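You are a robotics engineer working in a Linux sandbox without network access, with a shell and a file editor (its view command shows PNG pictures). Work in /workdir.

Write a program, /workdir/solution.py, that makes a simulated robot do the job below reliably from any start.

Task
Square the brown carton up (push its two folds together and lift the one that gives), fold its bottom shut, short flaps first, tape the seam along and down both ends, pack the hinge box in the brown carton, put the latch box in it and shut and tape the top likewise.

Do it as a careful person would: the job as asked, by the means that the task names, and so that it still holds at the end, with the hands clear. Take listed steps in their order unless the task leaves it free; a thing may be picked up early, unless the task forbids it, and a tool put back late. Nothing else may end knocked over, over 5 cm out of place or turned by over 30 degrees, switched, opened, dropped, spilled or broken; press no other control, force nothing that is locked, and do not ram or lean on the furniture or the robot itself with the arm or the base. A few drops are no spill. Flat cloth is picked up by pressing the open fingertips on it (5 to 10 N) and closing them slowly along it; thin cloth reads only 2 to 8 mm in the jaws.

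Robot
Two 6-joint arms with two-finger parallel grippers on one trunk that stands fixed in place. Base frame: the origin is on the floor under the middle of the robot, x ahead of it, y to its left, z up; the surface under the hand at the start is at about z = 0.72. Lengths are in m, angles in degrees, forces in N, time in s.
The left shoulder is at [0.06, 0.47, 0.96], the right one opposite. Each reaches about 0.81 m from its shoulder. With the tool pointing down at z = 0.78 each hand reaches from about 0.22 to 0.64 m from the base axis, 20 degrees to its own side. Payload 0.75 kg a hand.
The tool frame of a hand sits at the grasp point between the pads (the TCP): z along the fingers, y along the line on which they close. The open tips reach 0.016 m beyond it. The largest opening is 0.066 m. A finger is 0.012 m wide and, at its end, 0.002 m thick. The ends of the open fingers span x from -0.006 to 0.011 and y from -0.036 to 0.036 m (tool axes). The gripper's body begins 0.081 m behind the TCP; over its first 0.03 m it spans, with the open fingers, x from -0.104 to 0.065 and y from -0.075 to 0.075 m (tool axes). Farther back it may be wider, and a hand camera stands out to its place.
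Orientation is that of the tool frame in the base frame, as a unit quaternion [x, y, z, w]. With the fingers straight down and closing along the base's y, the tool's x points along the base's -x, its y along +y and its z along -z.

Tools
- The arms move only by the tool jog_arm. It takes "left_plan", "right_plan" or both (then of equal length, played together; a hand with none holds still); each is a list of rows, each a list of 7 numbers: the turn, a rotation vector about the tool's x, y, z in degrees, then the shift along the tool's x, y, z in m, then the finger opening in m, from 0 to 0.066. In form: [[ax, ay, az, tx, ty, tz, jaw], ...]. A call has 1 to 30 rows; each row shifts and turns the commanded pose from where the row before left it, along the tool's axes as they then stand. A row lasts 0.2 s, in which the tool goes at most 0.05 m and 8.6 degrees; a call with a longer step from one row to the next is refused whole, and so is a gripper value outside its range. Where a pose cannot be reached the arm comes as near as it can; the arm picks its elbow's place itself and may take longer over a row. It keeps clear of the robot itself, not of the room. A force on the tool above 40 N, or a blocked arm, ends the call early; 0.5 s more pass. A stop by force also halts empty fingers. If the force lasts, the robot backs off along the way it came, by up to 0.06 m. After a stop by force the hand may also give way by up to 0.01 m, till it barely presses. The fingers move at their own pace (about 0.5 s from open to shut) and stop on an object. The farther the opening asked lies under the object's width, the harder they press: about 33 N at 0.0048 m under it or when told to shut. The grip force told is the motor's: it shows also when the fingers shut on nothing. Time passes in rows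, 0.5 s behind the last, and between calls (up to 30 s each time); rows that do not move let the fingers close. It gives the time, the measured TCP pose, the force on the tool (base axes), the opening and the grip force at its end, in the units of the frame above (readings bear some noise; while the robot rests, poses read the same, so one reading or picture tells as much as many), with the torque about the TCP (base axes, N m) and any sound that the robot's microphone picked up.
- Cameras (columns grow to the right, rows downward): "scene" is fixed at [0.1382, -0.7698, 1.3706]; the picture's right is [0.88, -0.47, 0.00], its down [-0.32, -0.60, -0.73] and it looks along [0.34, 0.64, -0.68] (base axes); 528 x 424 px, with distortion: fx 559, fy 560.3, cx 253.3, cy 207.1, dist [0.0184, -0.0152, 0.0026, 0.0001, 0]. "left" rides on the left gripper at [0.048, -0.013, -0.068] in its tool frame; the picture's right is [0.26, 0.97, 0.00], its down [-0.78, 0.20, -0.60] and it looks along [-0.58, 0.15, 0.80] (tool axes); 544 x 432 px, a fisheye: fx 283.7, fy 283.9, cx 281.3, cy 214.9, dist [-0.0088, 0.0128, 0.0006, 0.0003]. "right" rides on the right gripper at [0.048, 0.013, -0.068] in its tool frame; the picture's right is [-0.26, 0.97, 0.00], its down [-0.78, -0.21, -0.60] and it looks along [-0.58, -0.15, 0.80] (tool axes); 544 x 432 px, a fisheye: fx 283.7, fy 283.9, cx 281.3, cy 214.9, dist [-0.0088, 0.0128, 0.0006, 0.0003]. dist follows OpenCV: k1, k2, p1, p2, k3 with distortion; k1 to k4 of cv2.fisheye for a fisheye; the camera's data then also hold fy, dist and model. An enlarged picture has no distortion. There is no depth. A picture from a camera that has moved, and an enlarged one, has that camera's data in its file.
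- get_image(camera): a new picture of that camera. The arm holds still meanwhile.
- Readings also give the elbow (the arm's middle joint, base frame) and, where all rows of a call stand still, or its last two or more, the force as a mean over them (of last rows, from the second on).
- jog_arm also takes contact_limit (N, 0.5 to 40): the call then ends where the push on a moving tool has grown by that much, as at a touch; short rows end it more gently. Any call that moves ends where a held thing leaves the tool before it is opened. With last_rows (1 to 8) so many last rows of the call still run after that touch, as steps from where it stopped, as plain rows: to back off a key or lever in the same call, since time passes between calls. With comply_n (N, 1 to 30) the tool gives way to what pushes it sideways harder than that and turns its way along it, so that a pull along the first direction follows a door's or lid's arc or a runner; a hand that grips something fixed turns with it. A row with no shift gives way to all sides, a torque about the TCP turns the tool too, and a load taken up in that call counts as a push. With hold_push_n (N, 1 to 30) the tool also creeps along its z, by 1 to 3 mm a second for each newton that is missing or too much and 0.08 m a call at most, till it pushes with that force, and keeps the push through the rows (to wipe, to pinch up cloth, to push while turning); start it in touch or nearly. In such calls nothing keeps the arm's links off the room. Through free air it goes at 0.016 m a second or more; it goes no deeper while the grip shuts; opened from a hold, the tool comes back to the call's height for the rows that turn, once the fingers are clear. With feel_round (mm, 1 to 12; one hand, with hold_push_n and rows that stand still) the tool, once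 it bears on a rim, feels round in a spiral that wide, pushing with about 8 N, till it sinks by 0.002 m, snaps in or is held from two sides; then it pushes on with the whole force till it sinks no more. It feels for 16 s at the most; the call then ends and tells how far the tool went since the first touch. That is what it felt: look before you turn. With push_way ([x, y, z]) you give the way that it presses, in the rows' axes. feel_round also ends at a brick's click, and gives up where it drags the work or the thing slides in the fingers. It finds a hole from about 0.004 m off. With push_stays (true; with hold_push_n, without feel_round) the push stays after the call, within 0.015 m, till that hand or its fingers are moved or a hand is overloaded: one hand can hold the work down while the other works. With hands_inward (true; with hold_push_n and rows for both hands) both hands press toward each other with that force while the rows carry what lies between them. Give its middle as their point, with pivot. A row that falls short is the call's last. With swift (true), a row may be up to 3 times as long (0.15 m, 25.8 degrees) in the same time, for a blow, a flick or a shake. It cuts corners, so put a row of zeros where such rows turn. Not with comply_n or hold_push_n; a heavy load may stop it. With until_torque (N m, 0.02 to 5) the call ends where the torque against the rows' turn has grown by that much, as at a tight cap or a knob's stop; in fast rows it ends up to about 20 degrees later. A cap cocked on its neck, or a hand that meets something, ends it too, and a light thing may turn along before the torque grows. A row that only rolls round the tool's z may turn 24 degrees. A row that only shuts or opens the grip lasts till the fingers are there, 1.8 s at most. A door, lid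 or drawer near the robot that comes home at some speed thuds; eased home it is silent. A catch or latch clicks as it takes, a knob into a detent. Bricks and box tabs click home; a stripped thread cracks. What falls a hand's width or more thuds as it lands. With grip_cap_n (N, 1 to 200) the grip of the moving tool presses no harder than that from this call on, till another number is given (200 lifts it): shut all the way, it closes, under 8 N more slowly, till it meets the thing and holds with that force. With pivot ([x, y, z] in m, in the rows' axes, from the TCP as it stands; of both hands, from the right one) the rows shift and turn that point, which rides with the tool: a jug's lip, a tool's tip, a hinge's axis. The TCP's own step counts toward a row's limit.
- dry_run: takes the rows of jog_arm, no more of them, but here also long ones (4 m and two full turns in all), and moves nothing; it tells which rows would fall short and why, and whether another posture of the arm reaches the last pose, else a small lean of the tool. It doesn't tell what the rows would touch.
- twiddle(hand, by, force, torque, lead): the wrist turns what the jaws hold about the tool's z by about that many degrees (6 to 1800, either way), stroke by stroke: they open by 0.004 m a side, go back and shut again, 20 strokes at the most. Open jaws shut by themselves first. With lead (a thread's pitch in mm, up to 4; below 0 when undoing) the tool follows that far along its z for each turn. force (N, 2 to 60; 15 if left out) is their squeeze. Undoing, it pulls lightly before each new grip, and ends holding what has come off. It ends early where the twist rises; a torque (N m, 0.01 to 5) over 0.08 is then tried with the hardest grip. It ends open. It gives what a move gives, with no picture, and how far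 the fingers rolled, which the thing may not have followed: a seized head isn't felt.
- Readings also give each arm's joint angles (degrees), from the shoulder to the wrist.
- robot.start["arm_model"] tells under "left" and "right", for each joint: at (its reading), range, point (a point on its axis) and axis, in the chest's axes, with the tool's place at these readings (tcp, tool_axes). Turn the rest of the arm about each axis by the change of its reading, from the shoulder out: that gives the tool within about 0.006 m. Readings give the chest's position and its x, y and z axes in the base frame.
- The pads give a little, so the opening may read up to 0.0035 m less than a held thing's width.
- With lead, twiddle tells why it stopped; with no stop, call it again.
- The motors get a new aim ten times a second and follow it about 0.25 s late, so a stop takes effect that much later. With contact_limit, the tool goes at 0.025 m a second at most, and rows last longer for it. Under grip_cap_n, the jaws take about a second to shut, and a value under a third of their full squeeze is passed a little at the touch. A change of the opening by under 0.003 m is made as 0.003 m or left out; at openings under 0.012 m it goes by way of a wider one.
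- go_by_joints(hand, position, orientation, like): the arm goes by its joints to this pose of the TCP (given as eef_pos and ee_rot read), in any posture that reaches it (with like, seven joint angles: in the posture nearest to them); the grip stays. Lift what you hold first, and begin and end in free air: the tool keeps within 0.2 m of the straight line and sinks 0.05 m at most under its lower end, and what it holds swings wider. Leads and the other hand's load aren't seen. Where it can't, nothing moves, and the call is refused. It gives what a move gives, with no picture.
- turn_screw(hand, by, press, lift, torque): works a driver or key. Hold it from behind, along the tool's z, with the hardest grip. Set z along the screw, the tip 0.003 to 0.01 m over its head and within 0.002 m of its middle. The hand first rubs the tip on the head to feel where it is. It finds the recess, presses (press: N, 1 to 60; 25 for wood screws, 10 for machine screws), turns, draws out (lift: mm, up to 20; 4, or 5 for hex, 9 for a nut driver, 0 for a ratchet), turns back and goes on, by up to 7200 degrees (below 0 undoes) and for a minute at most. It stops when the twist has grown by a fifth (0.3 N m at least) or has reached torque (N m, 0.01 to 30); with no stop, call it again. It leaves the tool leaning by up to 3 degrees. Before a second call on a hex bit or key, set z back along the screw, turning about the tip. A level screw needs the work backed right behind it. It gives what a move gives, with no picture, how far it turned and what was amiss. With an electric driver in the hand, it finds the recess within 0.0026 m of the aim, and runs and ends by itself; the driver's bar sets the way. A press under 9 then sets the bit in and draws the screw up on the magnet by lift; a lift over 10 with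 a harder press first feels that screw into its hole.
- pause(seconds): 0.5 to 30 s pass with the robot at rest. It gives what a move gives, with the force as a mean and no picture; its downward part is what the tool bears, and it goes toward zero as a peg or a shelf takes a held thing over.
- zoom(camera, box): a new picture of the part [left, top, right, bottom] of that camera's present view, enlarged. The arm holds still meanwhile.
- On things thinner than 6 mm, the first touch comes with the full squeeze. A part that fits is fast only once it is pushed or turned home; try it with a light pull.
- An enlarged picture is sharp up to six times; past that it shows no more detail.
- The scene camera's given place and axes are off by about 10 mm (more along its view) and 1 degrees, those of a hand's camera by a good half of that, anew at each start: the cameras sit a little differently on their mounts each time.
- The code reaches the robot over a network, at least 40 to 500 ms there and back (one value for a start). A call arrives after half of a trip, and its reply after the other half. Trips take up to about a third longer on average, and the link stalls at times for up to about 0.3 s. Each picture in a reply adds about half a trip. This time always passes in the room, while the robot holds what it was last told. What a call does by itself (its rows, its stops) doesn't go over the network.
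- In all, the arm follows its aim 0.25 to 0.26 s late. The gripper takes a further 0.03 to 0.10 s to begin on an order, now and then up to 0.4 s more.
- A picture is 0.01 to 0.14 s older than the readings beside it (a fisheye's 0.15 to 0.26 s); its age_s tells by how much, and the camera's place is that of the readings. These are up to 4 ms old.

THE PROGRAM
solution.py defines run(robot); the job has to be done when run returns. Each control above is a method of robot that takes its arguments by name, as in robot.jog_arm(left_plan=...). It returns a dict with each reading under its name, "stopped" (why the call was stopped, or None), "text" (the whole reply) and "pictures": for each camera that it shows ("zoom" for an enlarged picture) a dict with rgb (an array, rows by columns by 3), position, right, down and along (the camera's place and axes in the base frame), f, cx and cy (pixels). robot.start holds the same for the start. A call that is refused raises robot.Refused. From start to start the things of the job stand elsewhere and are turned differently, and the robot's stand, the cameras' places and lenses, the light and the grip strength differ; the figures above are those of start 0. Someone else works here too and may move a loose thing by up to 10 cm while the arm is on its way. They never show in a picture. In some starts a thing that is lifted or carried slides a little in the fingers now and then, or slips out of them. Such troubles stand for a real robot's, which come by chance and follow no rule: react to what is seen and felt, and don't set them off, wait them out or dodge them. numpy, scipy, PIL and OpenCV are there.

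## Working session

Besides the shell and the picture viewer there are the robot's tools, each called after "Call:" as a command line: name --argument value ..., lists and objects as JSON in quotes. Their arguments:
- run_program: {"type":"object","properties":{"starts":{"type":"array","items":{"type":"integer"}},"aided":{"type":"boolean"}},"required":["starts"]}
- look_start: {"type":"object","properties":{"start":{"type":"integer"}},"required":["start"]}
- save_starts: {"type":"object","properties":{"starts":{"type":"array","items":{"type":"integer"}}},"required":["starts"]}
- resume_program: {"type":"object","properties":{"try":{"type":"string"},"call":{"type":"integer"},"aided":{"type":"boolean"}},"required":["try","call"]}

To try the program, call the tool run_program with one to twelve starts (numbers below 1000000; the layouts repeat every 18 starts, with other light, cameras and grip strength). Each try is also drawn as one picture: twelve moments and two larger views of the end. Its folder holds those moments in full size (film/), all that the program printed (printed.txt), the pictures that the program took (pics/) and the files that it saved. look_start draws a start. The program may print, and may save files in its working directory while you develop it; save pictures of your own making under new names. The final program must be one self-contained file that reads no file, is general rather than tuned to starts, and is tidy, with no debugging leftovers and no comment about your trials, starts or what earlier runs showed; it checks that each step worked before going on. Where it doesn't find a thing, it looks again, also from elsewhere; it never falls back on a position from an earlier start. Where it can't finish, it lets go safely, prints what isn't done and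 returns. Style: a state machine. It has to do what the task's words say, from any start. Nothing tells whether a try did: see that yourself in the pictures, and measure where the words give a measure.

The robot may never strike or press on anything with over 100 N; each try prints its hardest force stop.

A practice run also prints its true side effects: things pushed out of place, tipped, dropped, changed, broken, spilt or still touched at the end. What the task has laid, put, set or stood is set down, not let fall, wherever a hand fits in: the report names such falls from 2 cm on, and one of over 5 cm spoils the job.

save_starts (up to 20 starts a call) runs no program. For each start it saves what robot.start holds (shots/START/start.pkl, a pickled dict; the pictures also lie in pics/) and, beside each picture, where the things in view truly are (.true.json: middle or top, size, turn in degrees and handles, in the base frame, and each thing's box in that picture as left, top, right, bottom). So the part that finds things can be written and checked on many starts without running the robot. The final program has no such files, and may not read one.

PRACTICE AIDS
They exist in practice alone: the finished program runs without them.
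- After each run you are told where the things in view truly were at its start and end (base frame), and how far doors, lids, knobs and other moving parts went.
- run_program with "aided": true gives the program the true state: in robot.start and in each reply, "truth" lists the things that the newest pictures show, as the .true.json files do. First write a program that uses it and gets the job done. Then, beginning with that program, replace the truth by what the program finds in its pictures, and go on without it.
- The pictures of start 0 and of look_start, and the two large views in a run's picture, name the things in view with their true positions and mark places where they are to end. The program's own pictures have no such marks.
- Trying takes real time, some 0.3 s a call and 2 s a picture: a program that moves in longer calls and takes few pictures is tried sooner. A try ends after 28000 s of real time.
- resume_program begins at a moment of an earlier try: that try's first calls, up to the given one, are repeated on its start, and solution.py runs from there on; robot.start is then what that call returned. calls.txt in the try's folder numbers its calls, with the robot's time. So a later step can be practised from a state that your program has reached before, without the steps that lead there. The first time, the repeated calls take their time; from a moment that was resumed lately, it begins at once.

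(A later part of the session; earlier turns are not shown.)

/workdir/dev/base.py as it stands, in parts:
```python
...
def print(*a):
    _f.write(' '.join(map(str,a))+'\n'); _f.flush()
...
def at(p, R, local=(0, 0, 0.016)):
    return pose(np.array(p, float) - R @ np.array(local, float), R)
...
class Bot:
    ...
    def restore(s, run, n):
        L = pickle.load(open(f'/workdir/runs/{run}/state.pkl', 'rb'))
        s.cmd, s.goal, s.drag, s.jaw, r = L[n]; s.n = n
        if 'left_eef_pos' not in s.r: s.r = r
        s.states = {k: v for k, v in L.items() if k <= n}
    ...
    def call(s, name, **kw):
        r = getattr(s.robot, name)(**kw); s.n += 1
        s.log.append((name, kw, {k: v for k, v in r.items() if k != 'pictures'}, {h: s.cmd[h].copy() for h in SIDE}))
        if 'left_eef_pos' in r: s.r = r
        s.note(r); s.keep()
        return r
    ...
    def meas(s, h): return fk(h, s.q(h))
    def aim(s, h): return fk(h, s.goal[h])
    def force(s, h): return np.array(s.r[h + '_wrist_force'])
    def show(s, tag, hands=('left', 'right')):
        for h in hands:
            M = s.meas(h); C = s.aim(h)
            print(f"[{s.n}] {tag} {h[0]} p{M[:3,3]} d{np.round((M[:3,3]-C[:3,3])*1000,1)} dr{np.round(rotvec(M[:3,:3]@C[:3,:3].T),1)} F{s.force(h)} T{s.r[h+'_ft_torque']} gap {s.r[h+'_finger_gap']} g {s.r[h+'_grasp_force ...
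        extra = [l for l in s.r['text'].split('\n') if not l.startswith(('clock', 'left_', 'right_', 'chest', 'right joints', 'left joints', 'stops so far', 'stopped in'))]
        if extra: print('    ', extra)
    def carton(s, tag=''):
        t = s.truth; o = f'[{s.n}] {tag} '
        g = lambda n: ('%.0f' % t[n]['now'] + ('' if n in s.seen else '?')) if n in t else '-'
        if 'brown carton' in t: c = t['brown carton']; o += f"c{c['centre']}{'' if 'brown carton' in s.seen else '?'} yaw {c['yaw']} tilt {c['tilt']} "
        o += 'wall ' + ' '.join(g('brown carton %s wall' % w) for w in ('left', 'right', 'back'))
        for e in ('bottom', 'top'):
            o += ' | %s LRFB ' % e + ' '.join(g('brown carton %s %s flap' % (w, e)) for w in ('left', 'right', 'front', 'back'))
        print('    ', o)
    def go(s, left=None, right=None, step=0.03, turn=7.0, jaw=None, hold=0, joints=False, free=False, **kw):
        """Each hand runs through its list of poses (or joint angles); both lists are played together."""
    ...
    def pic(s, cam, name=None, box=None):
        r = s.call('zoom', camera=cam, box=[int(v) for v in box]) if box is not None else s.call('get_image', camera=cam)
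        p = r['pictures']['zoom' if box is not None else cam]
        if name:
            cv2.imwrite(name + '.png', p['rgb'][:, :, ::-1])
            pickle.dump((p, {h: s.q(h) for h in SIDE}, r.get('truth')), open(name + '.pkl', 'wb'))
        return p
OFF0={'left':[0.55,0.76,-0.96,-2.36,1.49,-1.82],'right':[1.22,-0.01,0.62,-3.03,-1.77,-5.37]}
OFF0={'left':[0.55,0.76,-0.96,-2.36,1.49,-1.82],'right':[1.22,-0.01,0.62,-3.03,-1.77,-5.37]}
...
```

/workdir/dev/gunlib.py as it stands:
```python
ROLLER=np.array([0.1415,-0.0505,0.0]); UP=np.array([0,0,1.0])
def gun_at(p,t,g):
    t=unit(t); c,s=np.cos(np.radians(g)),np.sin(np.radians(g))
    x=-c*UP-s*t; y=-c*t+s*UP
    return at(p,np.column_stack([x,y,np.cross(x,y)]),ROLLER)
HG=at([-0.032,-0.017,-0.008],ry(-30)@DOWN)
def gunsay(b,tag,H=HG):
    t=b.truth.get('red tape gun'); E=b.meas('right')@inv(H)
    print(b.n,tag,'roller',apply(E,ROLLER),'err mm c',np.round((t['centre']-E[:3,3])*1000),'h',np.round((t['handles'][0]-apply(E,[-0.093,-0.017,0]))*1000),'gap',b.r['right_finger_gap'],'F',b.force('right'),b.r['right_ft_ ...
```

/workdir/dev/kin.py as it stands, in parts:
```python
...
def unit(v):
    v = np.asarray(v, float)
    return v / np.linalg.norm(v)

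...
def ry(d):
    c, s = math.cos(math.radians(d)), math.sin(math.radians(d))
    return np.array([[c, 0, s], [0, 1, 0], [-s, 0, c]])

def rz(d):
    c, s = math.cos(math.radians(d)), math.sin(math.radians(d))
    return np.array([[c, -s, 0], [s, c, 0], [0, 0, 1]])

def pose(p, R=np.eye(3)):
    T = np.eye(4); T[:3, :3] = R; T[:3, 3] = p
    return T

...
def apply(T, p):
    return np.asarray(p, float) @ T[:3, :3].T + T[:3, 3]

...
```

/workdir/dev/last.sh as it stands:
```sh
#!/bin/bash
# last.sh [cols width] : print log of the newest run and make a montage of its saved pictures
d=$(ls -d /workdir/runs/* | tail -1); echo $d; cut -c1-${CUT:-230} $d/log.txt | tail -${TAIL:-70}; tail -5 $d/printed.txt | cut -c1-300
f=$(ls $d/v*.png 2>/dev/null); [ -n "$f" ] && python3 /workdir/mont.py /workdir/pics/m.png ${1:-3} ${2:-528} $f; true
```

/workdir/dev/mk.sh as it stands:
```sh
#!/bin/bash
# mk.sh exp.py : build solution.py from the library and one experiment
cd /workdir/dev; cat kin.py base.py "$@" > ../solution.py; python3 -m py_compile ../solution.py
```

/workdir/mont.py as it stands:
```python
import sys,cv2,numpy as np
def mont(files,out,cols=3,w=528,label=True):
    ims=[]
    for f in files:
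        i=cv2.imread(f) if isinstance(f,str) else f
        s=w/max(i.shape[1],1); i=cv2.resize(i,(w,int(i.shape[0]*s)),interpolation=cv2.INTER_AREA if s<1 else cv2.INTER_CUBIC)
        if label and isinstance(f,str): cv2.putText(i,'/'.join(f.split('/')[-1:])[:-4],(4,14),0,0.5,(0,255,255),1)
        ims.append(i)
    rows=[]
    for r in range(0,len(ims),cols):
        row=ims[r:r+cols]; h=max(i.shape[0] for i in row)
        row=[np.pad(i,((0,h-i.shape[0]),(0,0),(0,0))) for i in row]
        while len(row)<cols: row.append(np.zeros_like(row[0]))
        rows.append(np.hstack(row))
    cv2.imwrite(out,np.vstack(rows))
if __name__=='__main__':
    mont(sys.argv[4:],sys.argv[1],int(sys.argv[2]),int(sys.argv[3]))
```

Call:
run_program --starts '[0]' --aided true

```text
start 0: the program ran to its end; ended at 37 s after 19 calls; force stops 0; side effects: pk carton left top is still touched; pk gun is still touched; picture: runs/021_start0/film.png
truly, at the start (base frame, m): brown carton middle [0.32, -0.135, 0.722], turned -90.0 degrees; hinge box middle [0.394, 0.201, 0.734], turned -170.0 degrees; brown carton inside top [0.28, -0.135, 0.798], turned -90.0 degrees; latch box middle [0.444, 0.1, 0.737], turned 175.0 degrees; brown carton left wall middle [0.32, -0.1, 0.728], turned to 2.0 degrees (shut 90.0, open 0.0); brown carton left top flap middle [0.4, -0.1, 0.728], turned to 0.0 degrees (shut 90.0, open 0.0); brown carton left bottom flap middle [0.24, -0.1, 0.728], turned to 0.0 degrees (shut 90.0, open 0.0); brown carton front top flap middle [0.404, -0.135, 0.722], turned to 0.0 degrees (shut 90.0, open 0.0); brown carton front bottom flap middle [0.236, -0.135, 0.722], turned to 0.0 degrees (shut 90.0, open 0.0); brown carton back wall middle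 [0.32, -0.285, 0.731], turned to 178.0 degrees (shut 90.0, open 0.0); brown carton back top flap middle [0.404, -0.285, 0.731], turned to 0.0 degrees (shut 90.0, open 0.0); brown carton back bottom flap middle [0.236, -0.285, 0.731], turned to 0.0 degrees (shut 90.0, open 0.0); brown carton right wall middle [0.32, -0.32, 0.724], turned to 2.0 degrees (shut 90.0, open 0.0); brown carton right top flap middle [0.4, -0.32, 0.724], turned to -0.0 degrees (shut 90.0, open 0.0); brown carton right bottom flap middle [0.24, -0.32, 0.724], turned to -0.0 degrees (shut 90.0, open 0.0); leaflet middle [0.699, -0.21, 0.853], turned -90.0 degrees
truly, at the end (base frame, m): brown carton middle [0.322, -0.139, 0.722], turned -91.0 degrees; hinge box middle [0.394, 0.201, 0.734], turned -170.0 degrees; brown carton inside top [0.282, -0.139, 0.799], turned -91.0 degrees; latch box middle [0.444, 0.1, 0.737], turned 175.0 degrees; brown carton left top flap middle [0.402, -0.105, 0.728], turned to 0.3 degrees (shut 90.0, open 0.0); red tape gun middle [0.409, -0.327, 0.891], turned -56.0 degrees; brown carton front top flap middle [0.405, -0.14, 0.722], turned to 0.0 degrees (shut 90.0, open 0.0); brown carton left wall middle [0.322, -0.104, 0.728], turned to 2.0 degrees (shut 90.0, open 0.0); brown carton left bottom flap middle [0.242, -0.103, 0.728], turned to 0.0 degrees (shut 90.0, open 0.0); brown carton back top flap middle [0.403, -0.29, 0.73], turned to 0.5 degrees (shut 90.0, open 0.0); brown carton front bottom flap middle [0.238, -0.138, 0.722], turned to -0.0 degrees (shut 90.0, open 0.0); brown carton right top flap middle [0.399, -0.325, 0.724], turned to -0.1 degrees (shut 90.0, open 0.0); brown carton back wall middle [0.32, -0.289, 0.731], turned to 178.0 degrees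 (shut 90.0, open 0.0); brown carton right wall middle [0.319, -0.324, 0.724], turned to 2.0 degrees (shut 90.0, open 0.0); brown carton back bottom flap middle [0.236, -0.288, 0.731], turned to 0.0 degrees (shut 90.0, open 0.0); brown carton right bottom flap middle [0.239, -0.323, 0.724], turned to -0.0 degrees (shut 90.0, open 0.0)
truly, parts that move: brown carton left wall turns from 90 (shut) to 0 (open) degrees: 2 at the start, 2 to 2 on the way, 2 at the end; brown carton left top flap turns from 90 (shut) to 0 (open) degrees: 0 at the start, 0 to 0.4 on the way, 0.3 at the end; brown carton left bottom flap turns from 90 (shut) to 0 (open) degrees: 0 at the start, 0 to 0 on the way, 0 at the end; brown carton front top flap turns from 90 (shut) to 0 (open) degrees: 0 at the start, 0 to 0 on the way, 0 at the end; brown carton front bottom flap turns from 90 (shut) to 0 (open) degrees: 0 at the start, 0 to 0 on the way, -0 at the end; brown carton back wall turns from 90 (shut) to 0 (open) degrees: 178 at the start, 178 to 178 on the way, 178 at the end; brown carton back top flap turns from 90 (shut) to 0 (open) degrees: 0 at the start, 0 to 0.5 on the way, 0.5 at the end; brown carton back bottom flap turns from 90 (shut) to 0 (open) degrees: 0 at the start, 0 to 0 on the way, 0 at the end
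```

```bash
cd /workdir/dev && CUT=400 ./last.sh 2 660
```

```text
/workdir/runs/021_start0
[[ 0.      1.      0.    ]
 [ 0.7071  0.     -0.7071]
 [-0.7071  0.     -0.7071]]
[  45.5889   56.7433   73.0039 -114.0378  -32.8079   83.2422]
5 shut roller [ 0.5059 -0.5833  0.7519] err mm c [-3.  1. -1.] h [-3.  1. -0.] gap 0.0217 F [-3.8  3.3  4. ] [-0.06, -0.21, -0.06]  
6 lift roller [ 0.5021 -0.5811  0.8469] err mm c [-3.  0. -2.] h [-3.  2. -0.] gap 0.0217 F [  1.9   1.3 -12.8] [-0.33, 0.25, -0.19]  
[  40.5386  -16.332   148.2344 -117.9472   27.3446  -80.5273] [  40.5386  -16.332   148.2344 -117.9472   27.3446  -80.5273]
8 up roller [ 0.4156 -0.354   0.799 ] err mm c [1. 3. 1.] h [-1.  2.  2.] gap 0.0217 F [ 4.9  4.3 -5. ] [0.23, -0.03, -0.32]  
[8] up l p[ 0.4022 -0.038   0.7434] d[ 2.2 -4.3  8. ] dr[-0.9 -0.6  0.3] F[-3.   3.9  9.7] T[0.03, -0.01, -0.08] gap 0.0 g 26.1 q[  47.   54.   79.   73.   30. -104.] 
[8] up r p[ 0.381  -0.3032  0.9732] d[-3.1 -3.8 -4.8] dr[ 0.   0.3 -0.4] F[ 4.9  4.3 -5. ] T[0.23, -0.03, -0.32] gap 0.0217 g 32.6 q[  41.  -16.  149. -119.   28.  -79.] 
11 down0.02 roller [ 0.4151 -0.3541  0.757 ] err mm c [1. 3. 1.] h [-2.  2.  2.] gap 0.0217 F [0.3 1.  3. ] [0.22, 0.49, 0.1]  
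12 down0.01 roller [ 0.4152 -0.3567  0.7476] err mm c [1. 2. 2.] h [-1.  2.  2.] gap 0.0217 F [ 0.3 -0.8  3.4] [0.18, 0.48, 0.05]  
13 down0.005 roller [ 0.4152 -0.3563  0.7431] err mm c [2. 2. 1.] h [-1.  2.  1.] gap 0.0217 F [0.7 0.3 3.8] [0.16, 0.47, 0.06]  
14 down0.002 roller [ 0.4173 -0.3567  0.7429] err mm c [2. 3. 2.] h [-1.  1.  1.] gap 0.0217 F [ 1.6 -0.2  4.9] [0.01, 0.42, 0.04]  
15 down0 roller [ 0.4191 -0.3565  0.7425] err mm c [1. 2. 1.] h [-1.  2.  2.] gap 0.0217 F [0.1 0.9 6.4] [-0.17, 0.39, 0.02]  
16 down-0.002 roller [ 0.4206 -0.3563  0.7425] err mm c [2. 3. 1.] h [-1.  2.  2.] gap 0.0217 F [0.4 0.6 7.8] [-0.21, 0.4, -0.02]  
17 down-0.004 roller [ 0.4232 -0.3559  0.7425] err mm c [1. 2. 2.] h [-2.  1.  1.] gap 0.0217 F [-0.6  1.5  9.7] [-0.36, 0.31, 0.0]  
```

View /workdir/pics/m.png

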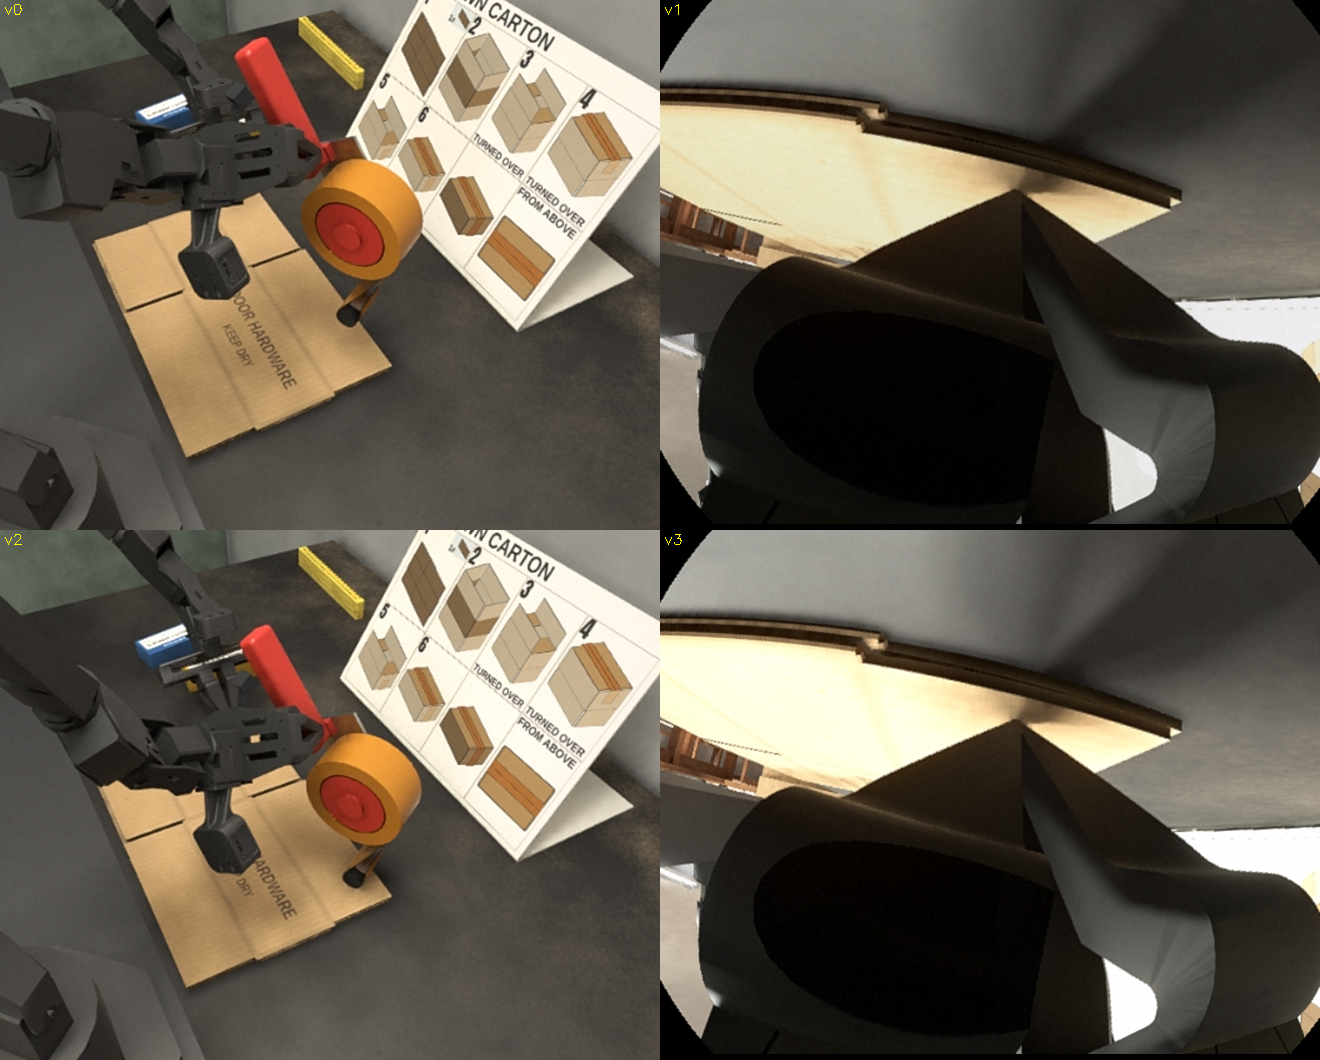

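```bash
cd /workdir/dev && cat > e9.py <<'EOF'
def run(robot):
    b = Bot(robot,OFF0); b.restore('021_start0',17); b.pic('scene')
    t=unit([-0.5,0.87,0]); P0=np.array([0.42,-0.35,0.732+0.012-0.004])
    box=[130,170,400,386]
    for d in (0.01,0.02,0.04,0.07,0.1,0.13):
        b.go(right=gun_at(P0+d*t,t,30)@HG,step=0.005); gunsay(b,'roll%g'%d)
        if d in(0.04,0.13): b.pic('scene','v%d'%(d*100),box=box) if 0 else b.pic('scene','v0%02d'%(d*100),box=box)
    P=P0+0.13*t
    for g in (10,-10,-25,-35,-42):
        b.go(right=gun_at(P,t,g)@HG,step=0.01,turn=3); gunsay(b,'tilt%g'%g)
        if g in (-10,-35,-42): b.pic('scene','v1%02d'%abs(g),box=box)
    for dz in (0.01,0.02,0.04):
        b.go(right=gun_at(P+[0,0,dz],t,-42)@HG,step=0.005); gunsay(b,'lift%g'%dz)
    b.pic('scene','v2',box=box); b.carton(); print([ (k,v) for k,v in b.truth.items() if 'carton' not in k and 'box' not in k])
EOF
./mk.sh gunlib.py e9.py
```

```text
(no output)
```

Call:
resume_program --try "021_start0" --call 17 --aided true

```text
start 0: the program ran to its end; ended at 60 s after 21 calls; force stops 0; side effects: pk carton left top is still touched; pk gun is still touched; picture: runs/022_start0/film.png
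truly, at the start (base frame, m): brown carton middle [0.32, -0.135, 0.722], turned -90.0 degrees; hinge box middle [0.394, 0.201, 0.734], turned -170.0 degrees; brown carton inside top [0.28, -0.135, 0.798], turned -90.0 degrees; latch box middle [0.444, 0.1, 0.737], turned 175.0 degrees; brown carton left wall middle [0.32, -0.1, 0.728], turned to 2.0 degrees (shut 90.0, open 0.0); brown carton left top flap middle [0.4, -0.1, 0.728], turned to 0.0 degrees (shut 90.0, open 0.0); brown carton left bottom flap middle [0.24, -0.1, 0.728], turned to 0.0 degrees (shut 90.0, open 0.0); brown carton front top flap middle [0.404, -0.135, 0.722], turned to 0.0 degrees (shut 90.0, open 0.0); brown carton front bottom flap middle [0.236, -0.135, 0.722], turned to 0.0 degrees (shut 90.0, open 0.0); brown carton back wall middle [0.32, -0.285, 0.731], turned to 178.0 degrees (shut 90.0, open 0.0); brown carton back top flap middle [0.404, -0.285, 0.731], turned to 0.0 degrees (shut 90.0, open 0.0); brown carton back bottom flap middle [0.236, -0.285, 0.731], turned to 0.0 degrees (shut 90.0, open 0.0); brown carton right wall middle [0.32, -0.32, 0.724], turned to 2.0 degrees (shut 90.0, open 0.0); brown carton right top flap middle [0.4, -0.32, 0.724], turned to -0.0 degrees (shut 90.0, open 0.0); brown carton right bottom flap middle [0.24, -0.32, 0.724], turned to -0.0 degrees (shut 90.0, open 0.0); leaflet middle [0.699, -0.21, 0.853], turned -90.0 degrees
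truly, at the end (base frame, m): brown carton middle [0.322, -0.139, 0.722], turned -91.0 degrees; hinge box middle [0.394, 0.201, 0.734], turned -170.0 degrees; brown carton inside top [0.282, -0.139, 0.799], turned -91.0 degrees; latch box middle [0.444, 0.1, 0.737], turned 175.0 degrees; brown carton left top flap middle [0.402, -0.105, 0.728], turned to 0.3 degrees (shut 90.0, open 0.0); red tape gun middle [0.362, -0.266, 0.893], turned 144.0 degrees; brown carton front top flap middle [0.406, -0.14, 0.722], turned to 0.0 degrees (shut 90.0, open 0.0); brown carton left wall middle [0.322, -0.104, 0.728], turned to 2.0 degrees (shut 90.0, open 0.0); brown carton left bottom flap middle [0.242, -0.103, 0.728], turned to 0.0 degrees (shut 90.0, open 0.0); brown carton front bottom flap middle [0.238, -0.138, 0.722], turned to -0.0 degrees (shut 90.0, open 0.0); brown carton back wall middle [0.319, -0.289, 0.731], turned to 178.0 degrees (shut 90.0, open 0.0); brown carton back top flap middle [0.403, -0.29, 0.731], turned to 0.4 degrees (shut 90.0, open 0.0); brown carton right wall middle [0.319, -0.324, 0.724], turned to 2.0 degrees (shut 90.0, open 0.0); brown carton right top flap middle [0.399, -0.325, 0.724], turned to -0.0 degrees (shut 90.0, open 0.0); brown carton back bottom flap middle [0.236, -0.288, 0.731], turned to 0.0 degrees (shut 90.0, open 0.0); brown carton right bottom flap middle [0.239, -0.323, 0.724], turned to -0.0 degrees (shut 90.0, open 0.0)
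truly, parts that move: brown carton left wall turns from 90 (shut) to 0 (open) degrees: 2 at the start, 2 to 2 on the way, 2 at the end; brown carton left top flap turns from 90 (shut) to 0 (open) degrees: 0 at the start, 0 to 0.4 on the way, 0.3 at the end; brown carton left bottom flap turns from 90 (shut) to 0 (open) degrees: 0 at the start, 0 to 0 on the way, 0 at the end; brown carton front top flap turns from 90 (shut) to 0 (open) degrees: 0 at the start, 0 to 0 on the way, 0 at the end; brown carton front bottom flap turns from 90 (shut) to 0 (open) degrees: 0 at the start, 0 to 0 on the way, -0 at the end; brown carton back wall turns from 90 (shut) to 0 (open) degrees: 178 at the start, 178 to 178 on the way, 178 at the end; brown carton back top flap turns from 90 (shut) to 0 (open) degrees: 0 at the start, 0 to 0.5 on the way, 0.4 at the end; brown carton back bottom flap turns from 90 (shut) to 0 (open) degrees: 0 at the start, 0 to 0 on the way, 0 at the end
```

```bash
cd /workdir/dev && CUT=400 ./last.sh 3 600
```

```text
/workdir/runs/022_start0
19 roll0.01 roller [ 0.4191 -0.3509  0.7425] err mm c [2. 2. 2.] h [-1.  2.  1.] gap 0.0217 F [-3.6 -6.   4.7] [-0.28, 0.02, 0.07]  
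20 roll0.02 roller [ 0.4174 -0.3412  0.7425] err mm c [1. 3. 2.] h [-0.  2.  2.] gap 0.0217 F [-2.9 -7.   6.7] [-0.45, 0.17, 0.1]  
21 roll0.04 roller [ 0.407  -0.3238  0.7429] err mm c [2. 2. 1.] h [-1.  2.  1.] gap 0.0217 F [-2.4 -7.1  5.2] [-0.29, 0.09, 0.19]  
23 roll0.07 roller [ 0.394  -0.2982  0.7431] err mm c [2. 2. 1.] h [-1.  2.  2.] gap 0.0217 F [-1.9 -8.   6.1] [-0.47, 0.03, 0.18]  
24 roll0.1 roller [ 0.378  -0.2729  0.7435] err mm c [2. 3. 1.] h [-1.  2.  1.] gap 0.0217 F [-1.2 -8.1  5.7] [-0.38, -0.04, 0.2]  
25 roll0.13 roller [ 0.3639 -0.2475  0.7436] err mm c [1. 3. 1.] h [-1.  2.  1.] gap 0.0217 F [-0.3 -9.   6.3] [-0.38, 0.0, 0.19]  
27 tilt10 roller [ 0.3609 -0.2404  0.7437] err mm c [2. 2. 1.] h [-1.  3.  2.] gap 0.0217 F [5.8 6.5 0.5] [0.03, -0.35, -0.18]  
!! limit right [  22.   -7.  150. -205.   26.  -42.] [  50.   -5.  153. -132.   31.   27.]
28 tilt-10 roller [ 0.3592 -0.2351  0.7431] err mm c [0. 2. 1.] h [0. 1. 2.] gap 0.0217 F [ 0.9  0.2 11.6] [0.16, 0.43, -0.04]  ['right hand out of reach, approached as far as the arm can: row 5 (row 5: joint 4 at its end (1 is at the shoulder); short by 0.005 m and 1.0 degrees)']
!! limit right [   4.   -5.  150. -233.   30.   27.] [  22.    6.  152. -205.   46.   51.]
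30 tilt-25 roller [ 0.3597 -0.2356  0.743 ] err mm c [0. 3. 1.] h [1. 1. 1.] gap 0.0217 F [ 0.5 -0.3  8.7] [0.29, 0.05, 0.1]  ['right hand out of reach, approached as far as the arm can: row 1 (row 1: joint 4 at its end (1 is at the shoulder); short by 0.009 m and 3.0 degrees)']
!! limit right [  -5.    6.  146. -242.   46.   51.] [   4.   15.  150. -233.   55.   58.]
31 tilt-35 roller [ 0.3594 -0.2338  0.7427] err mm c [0. 3. 1.] h [1. 1. 2.] gap 0.0217 F [ 0.4  0.  12. ] [0.14, 0.57, -0.03]  ['right hand out of reach, approached as far as the arm can: row 1 (row 1: joint 4 at its end (1 is at the shoulder); short by 0.008 m and 2.0 degrees)']
!! limit right [  -9.   15.  142. -247.   55.   58.] [  -5.   22.  146. -242.   61.   62.]
33 tilt-42 roller [ 0.3595 -0.2339  0.7425] err mm c [0. 3. 2.] h [0. 1. 2.] gap 0.0217 F [-1.2 -1.2  8.8] [0.43, -0.07, -0.01]  ['right hand out of reach, approached as far as the arm can: row 1 (row 1: joint 4 at its end (1 is at the shoulder); short by 0.007 m and 2.0 degrees)']
!! limit right [  -9.   20.  142. -248.   60.   62.] [  -9.   22.  142. -247.   61.   64.]
35 lift0.01 roller [ 0.3487 -0.232   0.7424] err mm c [-0.  3.  1.] h [1. 1. 2.] gap 0.0217 F [ 2.  -0.4 -6.1] [0.44, -0.21, -0.05]  
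!! limit right [  -9.   17.  142. -250.   60.   64.] [  -9.   20.  143. -248.   60.   66.]
36 lift0.02 roller [ 0.3396 -0.2302  0.7426] err mm c [1. 3. 1.] h [0. 2. 2.] gap 0.0217 F [  1.7  -0.3 -10.5] [0.23, -0.24, -0.04]  
!! limit right [  -9.   13.  143. -252.   58.   66.] [  -9.   17.  143. -250.   60.   71.]
37 lift0.04 roller [ 0.3292 -0.2221  0.7532] err mm c [0. 3. 1.] h [1. 2. 2.] gap 0.0217 F [  0.6   2.1 -14. ] [0.13, -0.24, -0.07]  
     [38]  c[0.322, -0.139, 0.722] yaw -91.0 tilt 0 wall 2 2 178 | bottom LRFB 0 -0 -0 0 | top LRFB 0 -0 0 0
[('red tape gun', {'name': 'red tape gun', 'centre': [0.362, -0.267, 0.893], 'size': [0.307, 0.125, 0.058], 'yaw': 145.0, 'tilt': 88, 'foot_top_z': [0.734, 1.051], 'handles': [[0.36, -0.256, 0.987]]})]
```

View /workdir/pics/m.png

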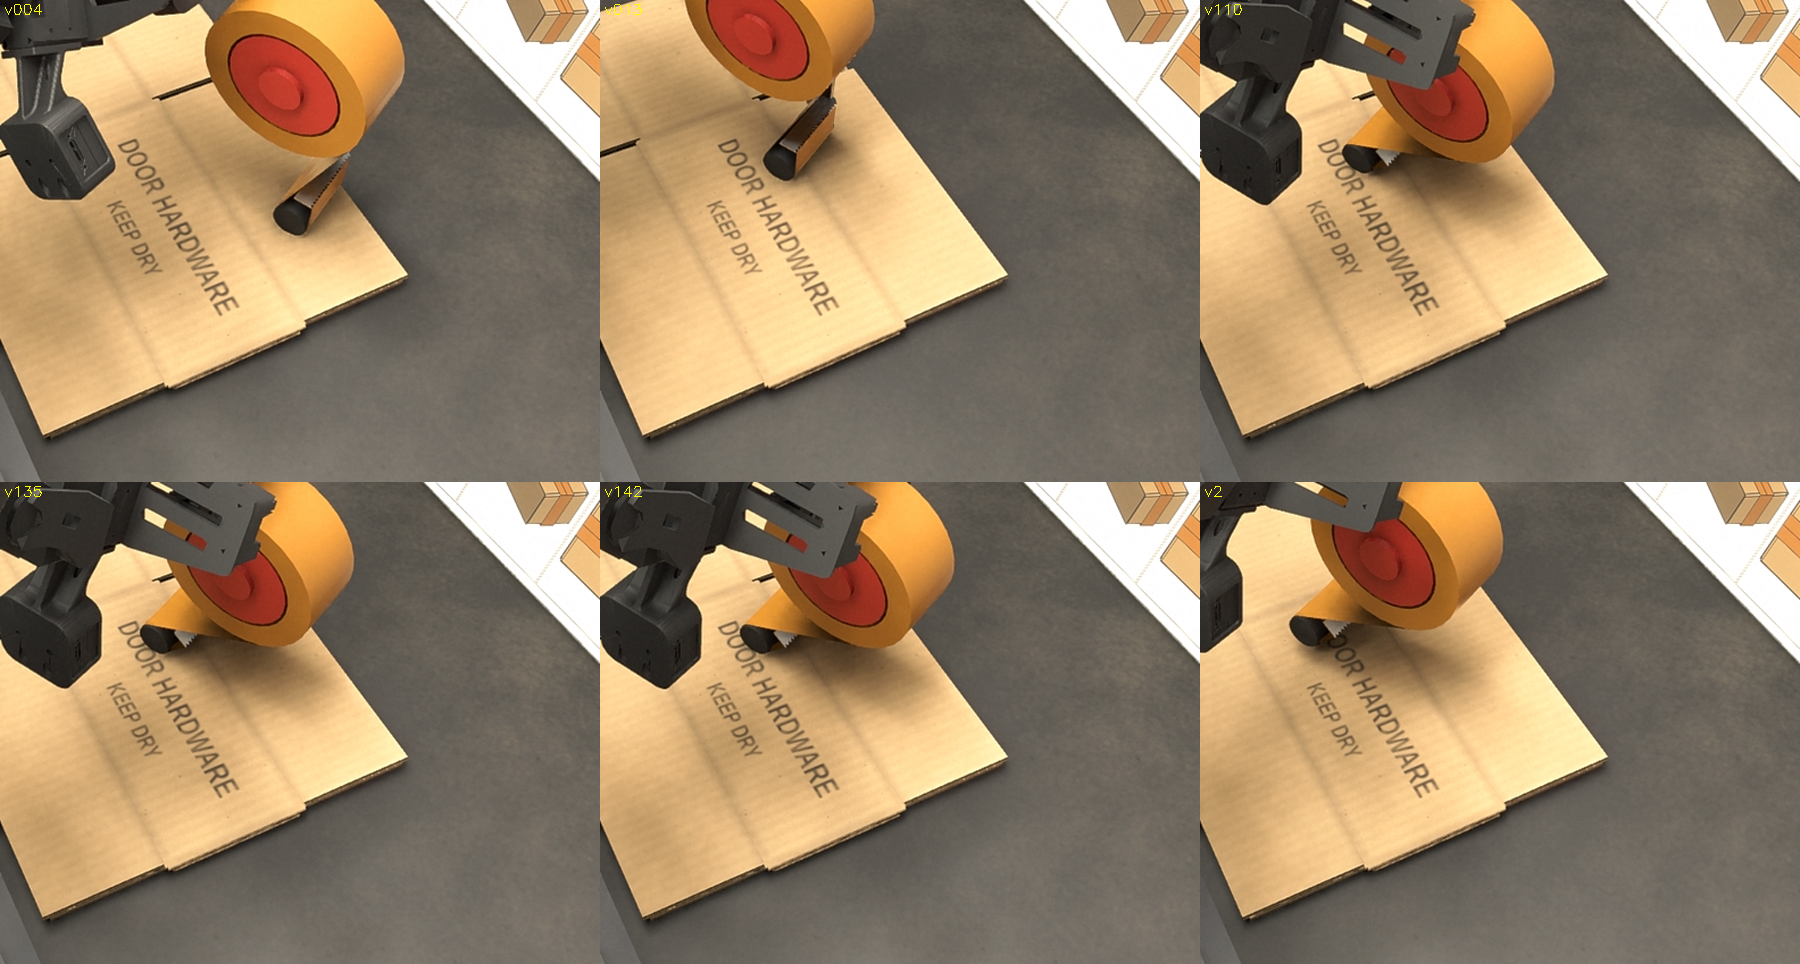

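```bash
cd /workdir/dev && cat > e10.py <<'EOF'
def run(robot):
    b = Bot(robot,OFF0); b.restore('016_start0',43); x=0.323
    RR=aim([0,0.8,-1],[0,1,0.8]); RL=aim([0,-0.85,-1],[0,1,-0.85])
    tip=lambda h: apply(b.meas(h),[0,0,0.016])
    A=lambda n: b.truth['brown carton '+n]['now']
    say=lambda t,r: print(b.n,t,tip('right'),tip('left'),b.force('right'),b.force('left'),'wall',A('left wall'),'flap',A('left top flap'),'F',A('front top flap'),'B',A('back top flap'),b.truth['brown carton']['centre'],b.truth['brown carton']['tilt'],r['stopped'] or '')
    b.pic('scene')
    def tool(head,pitch=15):
        z=rz(head)@ry(pitch)@[1,0,0]; R=aim(z,np.cross(z,[0,0,1]))
        return R if R[2,0]<0 else R@rz(180)
    r=b.go(left=[at([x,0.0,0.73],RL),at([x,0.04,0.82],RL)],step=0.015); say('off',r)
    hinge=np.array([0.327+0.042,-0.021,0.795])
    def P(a,r=0.05): return hinge+rz(-a)@[r,0.0045,0]
    r=b.go(left=at(P(0)+[0,0.04,0.0],tool(-95)),joints=True); say('at',r); b.show('at')
    b.pic('scene','v0')
    for a,h,rad in ((0,-95,.05),(20,-100,.05),(45,-110,.05),(70,-120,.05),(90,-130,.045),(100,-138,.04),(112,-145,.04),(125,-150,.035)):
        r=b.go(left=at(P(a,rad),tool(h)),step=0.008,turn=4); say(a,r)
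        if r['stopped']: break
    b.pic('scene','v1'); b.pic('left','v2')
    r=b.call('pause',seconds=5)
    r=b.go(left=b.aim('left')@pose([0,0,-0.07]),step=0.008); say('back',r)
    r=b.go(right=b.aim('right')@pose([0,0,-0.03]),step=0.004); say('free',r)
    r=b.call('pause',seconds=10); say('later',r)
    b.pic('scene','v3'); b.pic('left','v4'); b.carton()
EOF
./mk.sh e10.py
```

```text
(no output)
```

Call:
resume_program --try "016_start0" --call 43 --aided true

```text
start 0: the program crashed; ended at 66 s after 2 calls; force stops 0; side effects: pk carton right is still touched; pk carton back is still touched; picture: runs/023_start0/film.png
truly, at the start (base frame, m): brown carton middle [0.32, -0.135, 0.722], turned -90.0 degrees; hinge box middle [0.394, 0.201, 0.734], turned -170.0 degrees; brown carton inside top [0.28, -0.135, 0.798], turned -90.0 degrees; latch box middle [0.444, 0.1, 0.737], turned 175.0 degrees; brown carton left wall middle [0.32, -0.1, 0.728], turned to 2.0 degrees (shut 90.0, open 0.0); brown carton left top flap middle [0.4, -0.1, 0.728], turned to 0.0 degrees (shut 90.0, open 0.0); brown carton left bottom flap middle [0.24, -0.1, 0.728], turned to 0.0 degrees (shut 90.0, open 0.0); brown carton front top flap middle [0.404, -0.135, 0.722], turned to 0.0 degrees (shut 90.0, open 0.0); brown carton front bottom flap middle [0.236, -0.135, 0.722], turned to 0.0 degrees (shut 90.0, open 0.0); brown carton back wall middle [0.32, -0.285, 0.731], turned to 178.0 degrees (shut 90.0, open 0.0); brown carton back top flap middle [0.404, -0.285, 0.731], turned to 0.0 degrees (shut 90.0, open 0.0); brown carton back bottom flap middle [0.236, -0.285, 0.731], turned to 0.0 degrees (shut 90.0, open 0.0); brown carton right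 wall middle [0.32, -0.32, 0.724], turned to 2.0 degrees (shut 90.0, open 0.0); brown carton right top flap middle [0.4, -0.32, 0.724], turned to -0.0 degrees (shut 90.0, open 0.0); brown carton right bottom flap middle [0.24, -0.32, 0.724], turned to -0.0 degrees (shut 90.0, open 0.0); leaflet middle [0.699, -0.21, 0.853], turned -90.0 degrees
truly, at the end (base frame, m): brown carton middle [0.329, -0.131, 0.722], turned -90.0 degrees; brown carton inside top [0.29, -0.131, 0.798], turned -90.0 degrees; brown carton left wall middle [0.329, -0.019, 0.799], turned to 90.1 degrees (shut 90.0, open 0.0); brown carton right wall middle [0.33, -0.242, 0.799], turned to 90.1 degrees (shut 90.0, open 0.0); brown carton left bottom flap middle [0.249, -0.019, 0.799], turned to 0.0 degrees (shut 90.0, open 0.0); brown carton right bottom flap middle [0.25, -0.243, 0.798], turned to -0.0 degrees (shut 90.0, open 0.0); brown carton left top flap middle [0.409, -0.018, 0.799], turned to 0.0 degrees (shut 90.0, open 0.0); brown carton back wall middle [0.329, -0.13, 0.875], turned to 89.9 degrees (shut 90.0, open 0.0); brown carton right top flap middle [0.41, -0.242, 0.798], turned to -0.0 degrees (shut 90.0, open 0.0); brown carton back bottom flap middle [0.245, -0.131, 0.875], turned to 0.0 degrees (shut 90.0, open 0.0); brown carton back top flap middle [0.413, -0.13, 0.875], turned to 0.0 degrees (shut 90.0, open 0.0); brown carton front bottom flap middle [0.245, -0.131, 0.722], turned to 0.1 degrees (shut 90.0, open 0.0); red tape gun middle [0.361, -0.557, 0.749], turned 9.0 degrees; leaflet middle [0.699, -0.21, 0.853], turned -90.0 degrees
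truly, parts that move: brown carton left wall turns from 90 (shut) to 0 (open) degrees: 2 at the start, 2 to 90.1 on the way, 90.1 at the end; brown carton left top flap turns from 90 (shut) to 0 (open) degrees: 0 at the start, 0 to 0 on the way, 0 at the end; brown carton left bottom flap turns from 90 (shut) to 0 (open) degrees: 0 at the start, 0 to 0 on the way, 0 at the end; brown carton front top flap turns from 90 (shut) to 0 (open) degrees: 0 at the start, 0 to 0 on the way, 0 at the end; brown carton front bottom flap turns from 90 (shut) to 0 (open) degrees: 0 at the start, 0 to 0.1 on the way, 0.1 at the end; brown carton back wall turns from 90 (shut) to 0 (open) degrees: 178 at the start, 89.9 to 178 on the way, 89.9 at the end; brown carton back top flap turns from 90 (shut) to 0 (open) degrees: 0 at the start, 0 to 0 on the way, 0 at the end; brown carton back bottom flap turns from 90 (shut) to 0 (open) degrees: 0 at the start, 0 to 0 on the way, 0 at the end
Traceback (most recent call last):
  File "solution.py", line 216, in run
    r=b.go(left=[at([x,0.0,0.73],RL),at([x,0.04,0.82],RL)],step=0.015); say('off',r)
                                                                        ~~~^^^^^^^^^
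  File "solution.py", line 211, in <lambda>
    say=lambda t,r: print(b.n,t,tip('right'),tip('left'),b.force('right'),b.force('left'),'wall',A('left wall'),'flap',A('left top flap'),'F',A('front top flap'),'B',A('back top flap'),b.truth['brown carton']['centre'],b.truth['brown carton']['tilt'],r['stopped'] or '')
                                                                                                                                              ~^^^^^^^^^^^^^^^^^^
  File "solution.py", line 210, in <lambda>
    A=lambda n: b.truth['brown carton '+n]['now']
                ~~~~~~~^^^^^^^^^^^^^^^^^^^
KeyError: 'brown carton front top flap'
```

```bash
cd /workdir/dev && CUT=400 ./last.sh 3 528
```

```text
/workdir/runs/023_start0
                                                                                                                                              ~^^^^^^^^^^^^^^^^^^
  File "solution.py", line 210, in <lambda>
    A=lambda n: b.truth['brown carton '+n]['now']
                ~~~~~~~^^^^^^^^^^^^^^^^^^^
KeyError: 'brown carton front top flap'
```

View /workdir/pics/m.png

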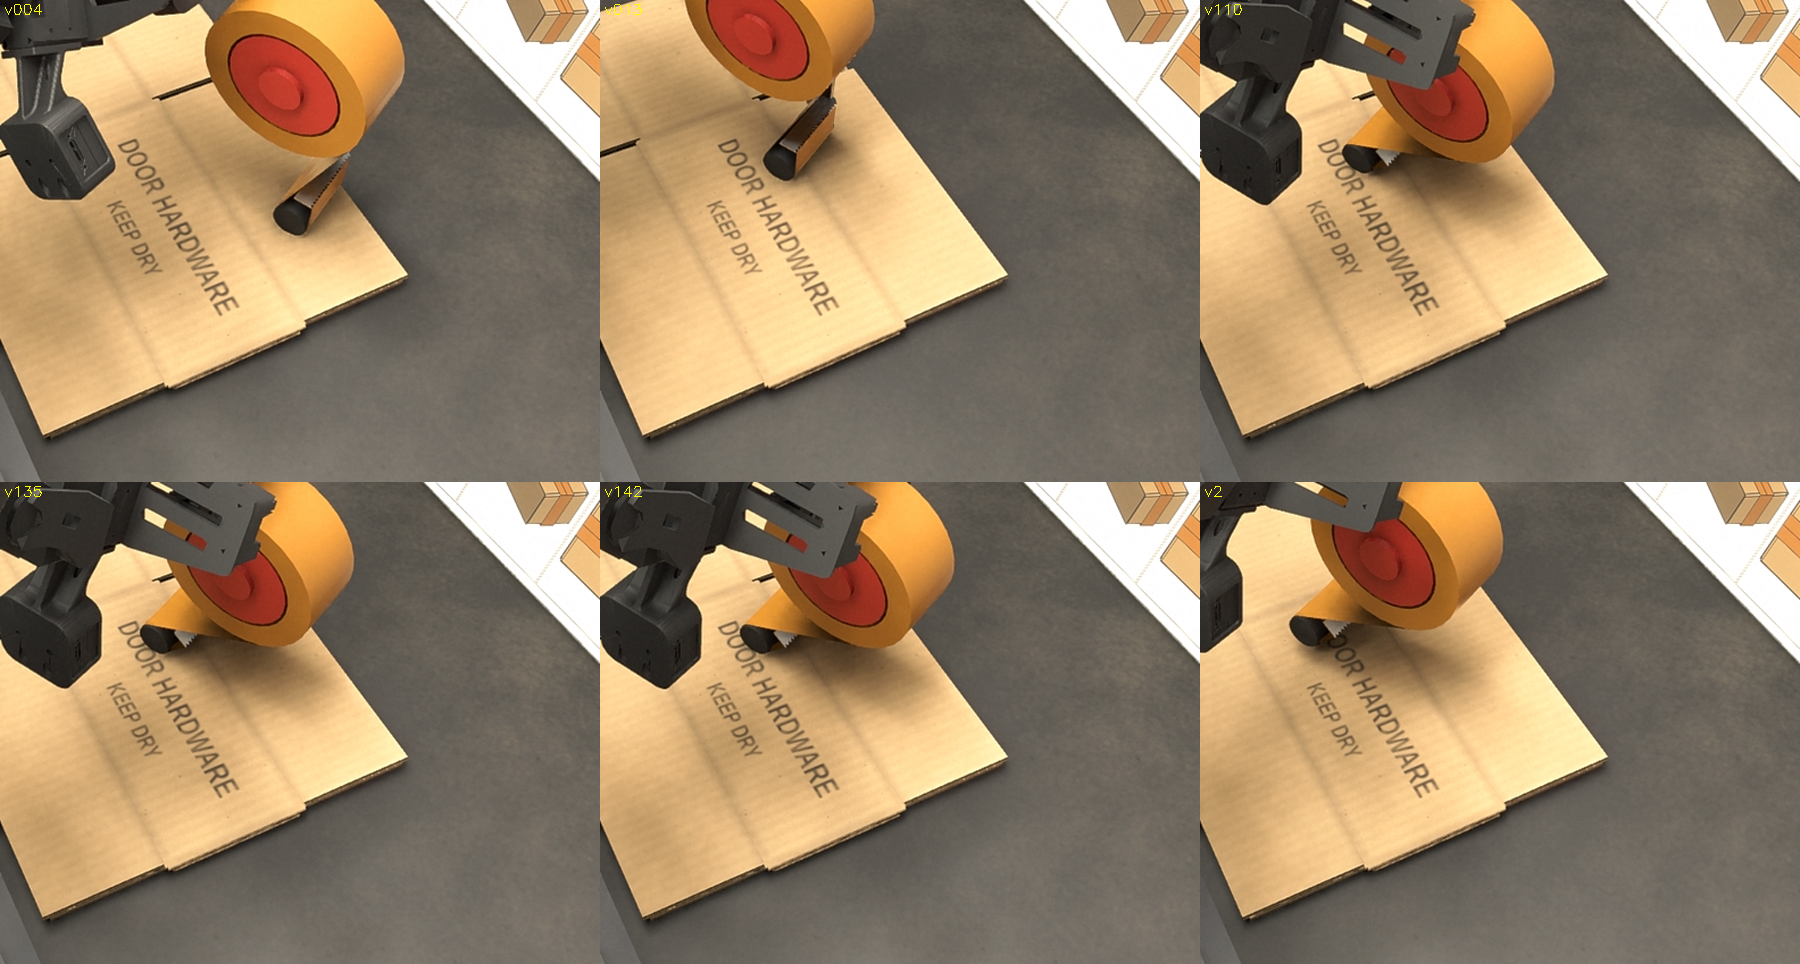

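```bash
cd /workdir/dev && sed -i "s/A=lambda n: b.truth\['brown carton '+n\]\['now'\]/A=lambda n: b.truth.get('brown carton '+n,{}).get('now')/" e10.py && sed -i 's#^f=#rm -f /workdir/pics/m.png; f=#' last.sh && ./mk.sh e10.py
```

```text
(no output)
```

Call:
resume_program --try "016_start0" --call 43 --aided true

```text
start 0: the program crashed; ended at 77 s after 9 calls; force stops 0; side effects: pk carton right is still touched; pk carton back is still touched; pk carton left top is still touched; picture: runs/024_start0/film.png
truly, at the start (base frame, m): brown carton middle [0.32, -0.135, 0.722], turned -90.0 degrees; hinge box middle [0.394, 0.201, 0.734], turned -170.0 degrees; brown carton inside top [0.28, -0.135, 0.798], turned -90.0 degrees; latch box middle [0.444, 0.1, 0.737], turned 175.0 degrees; brown carton left wall middle [0.32, -0.1, 0.728], turned to 2.0 degrees (shut 90.0, open 0.0); brown carton left top flap middle [0.4, -0.1, 0.728], turned to 0.0 degrees (shut 90.0, open 0.0); brown carton left bottom flap middle [0.24, -0.1, 0.728], turned to 0.0 degrees (shut 90.0, open 0.0); brown carton front top flap middle [0.404, -0.135, 0.722], turned to 0.0 degrees (shut 90.0, open 0.0); brown carton front bottom flap middle [0.236, -0.135, 0.722], turned to 0.0 degrees (shut 90.0, open 0.0); brown carton back wall middle [0.32, -0.285, 0.731], turned to 178.0 degrees (shut 90.0, open 0.0); brown carton back top flap middle [0.404, -0.285, 0.731], turned to 0.0 degrees (shut 90.0, open 0.0); brown carton back bottom flap middle [0.236, -0.285, 0.731], turned to 0.0 degrees (shut 90.0, open 0.0); brown carton right wall middle [0.32, -0.32, 0.724], turned to 2.0 degrees (shut 90.0, open 0.0); brown carton right top flap middle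 [0.4, -0.32, 0.724], turned to -0.0 degrees (shut 90.0, open 0.0); brown carton right bottom flap middle [0.24, -0.32, 0.724], turned to -0.0 degrees (shut 90.0, open 0.0); leaflet middle [0.699, -0.21, 0.853], turned -90.0 degrees
truly, at the end (base frame, m): brown carton middle [0.333, -0.131, 0.722], turned -91.0 degrees; hinge box middle [0.394, 0.201, 0.734], turned -170.0 degrees; brown carton inside top [0.293, -0.13, 0.798], turned -91.0 degrees; latch box middle [0.444, 0.1, 0.737], turned 175.0 degrees; brown carton left top flap middle [0.392, -0.055, 0.799], turned to 65.0 degrees (shut 90.0, open 0.0); brown carton left wall middle [0.335, -0.019, 0.799], turned to 90.2 degrees (shut 90.0, open 0.0); brown carton right wall middle [0.33, -0.242, 0.799], turned to 90.2 degrees (shut 90.0, open 0.0); brown carton back top flap middle [0.417, -0.132, 0.875], turned to 0.0 degrees (shut 90.0, open 0.0); brown carton right bottom flap middle [0.25, -0.241, 0.798], turned to -0.0 degrees (shut 90.0, open 0.0); brown carton back wall middle [0.333, -0.13, 0.875], turned to 89.8 degrees (shut 90.0, open 0.0); brown carton right top flap middle [0.41, -0.244, 0.798], turned to -0.0 degrees (shut 90.0, open 0.0); brown carton back bottom flap middle [0.249, -0.128, 0.875], turned to 0.0 degrees (shut 90.0, open 0.0); brown carton left bottom flap middle [0.256, -0.017, 0.799], turned to 0.0 degrees (shut 90.0, open 0.0); brown carton front bottom flap middle [0.249, -0.129, 0.722], turned to 0.1 degrees (shut 90.0, open 0.0); leaflet middle [0.699, -0.21, 0.853], turned -90.0 degrees; red tape gun middle [0.361, -0.557, 0.749], turned 9.0 degrees
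truly, parts that move: brown carton left wall turns from 90 (shut) to 0 (open) degrees: 2 at the start, 2 to 90.3 on the way, 90.2 at the end; brown carton left top flap turns from 90 (shut) to 0 (open) degrees: 0 at the start, 0 to 65 on the way, 65 at the end; brown carton left bottom flap turns from 90 (shut) to 0 (open) degrees: 0 at the start, 0 to 0 on the way, 0 at the end; brown carton front top flap turns from 90 (shut) to 0 (open) degrees: 0 at the start, 0 to 0 on the way, 0 at the end; brown carton front bottom flap turns from 90 (shut) to 0 (open) degrees: 0 at the start, 0 to 0.1 on the way, 0.1 at the end; brown carton back wall turns from 90 (shut) to 0 (open) degrees: 178 at the start, 89.7 to 178 on the way, 89.8 at the end; brown carton back top flap turns from 90 (shut) to 0 (open) degrees: 0 at the start, 0 to 0 on the way, 0 at the end; brown carton back bottom flap turns from 90 (shut) to 0 (open) degrees: 0 at the start, 0 to 0 on the way, 0 at the end
Traceback (most recent call last):
  File "solution.py", line 222, in run
    r=b.go(left=at(P(a,rad),tool(h)),step=0.008,turn=4); say(a,r)
  File "solution.py", line 159, in go
    P = [fk(h, way[h](t)) for t in np.linspace(0, 1, 7)]
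         ~~^^^^^^^^^^^^^^
  File "solution.py", line 60, in fk
    return chain(hand, q)[1]
           ~~~~~^^^^^^^^^
  File "solution.py", line 51, in chain
    T = pose([0.06, 0.47 * s, 0.96], rz(-s * q[0])); F = [T]
                                             ~^^^
TypeError: 'NoneType' object is not subscriptable
```

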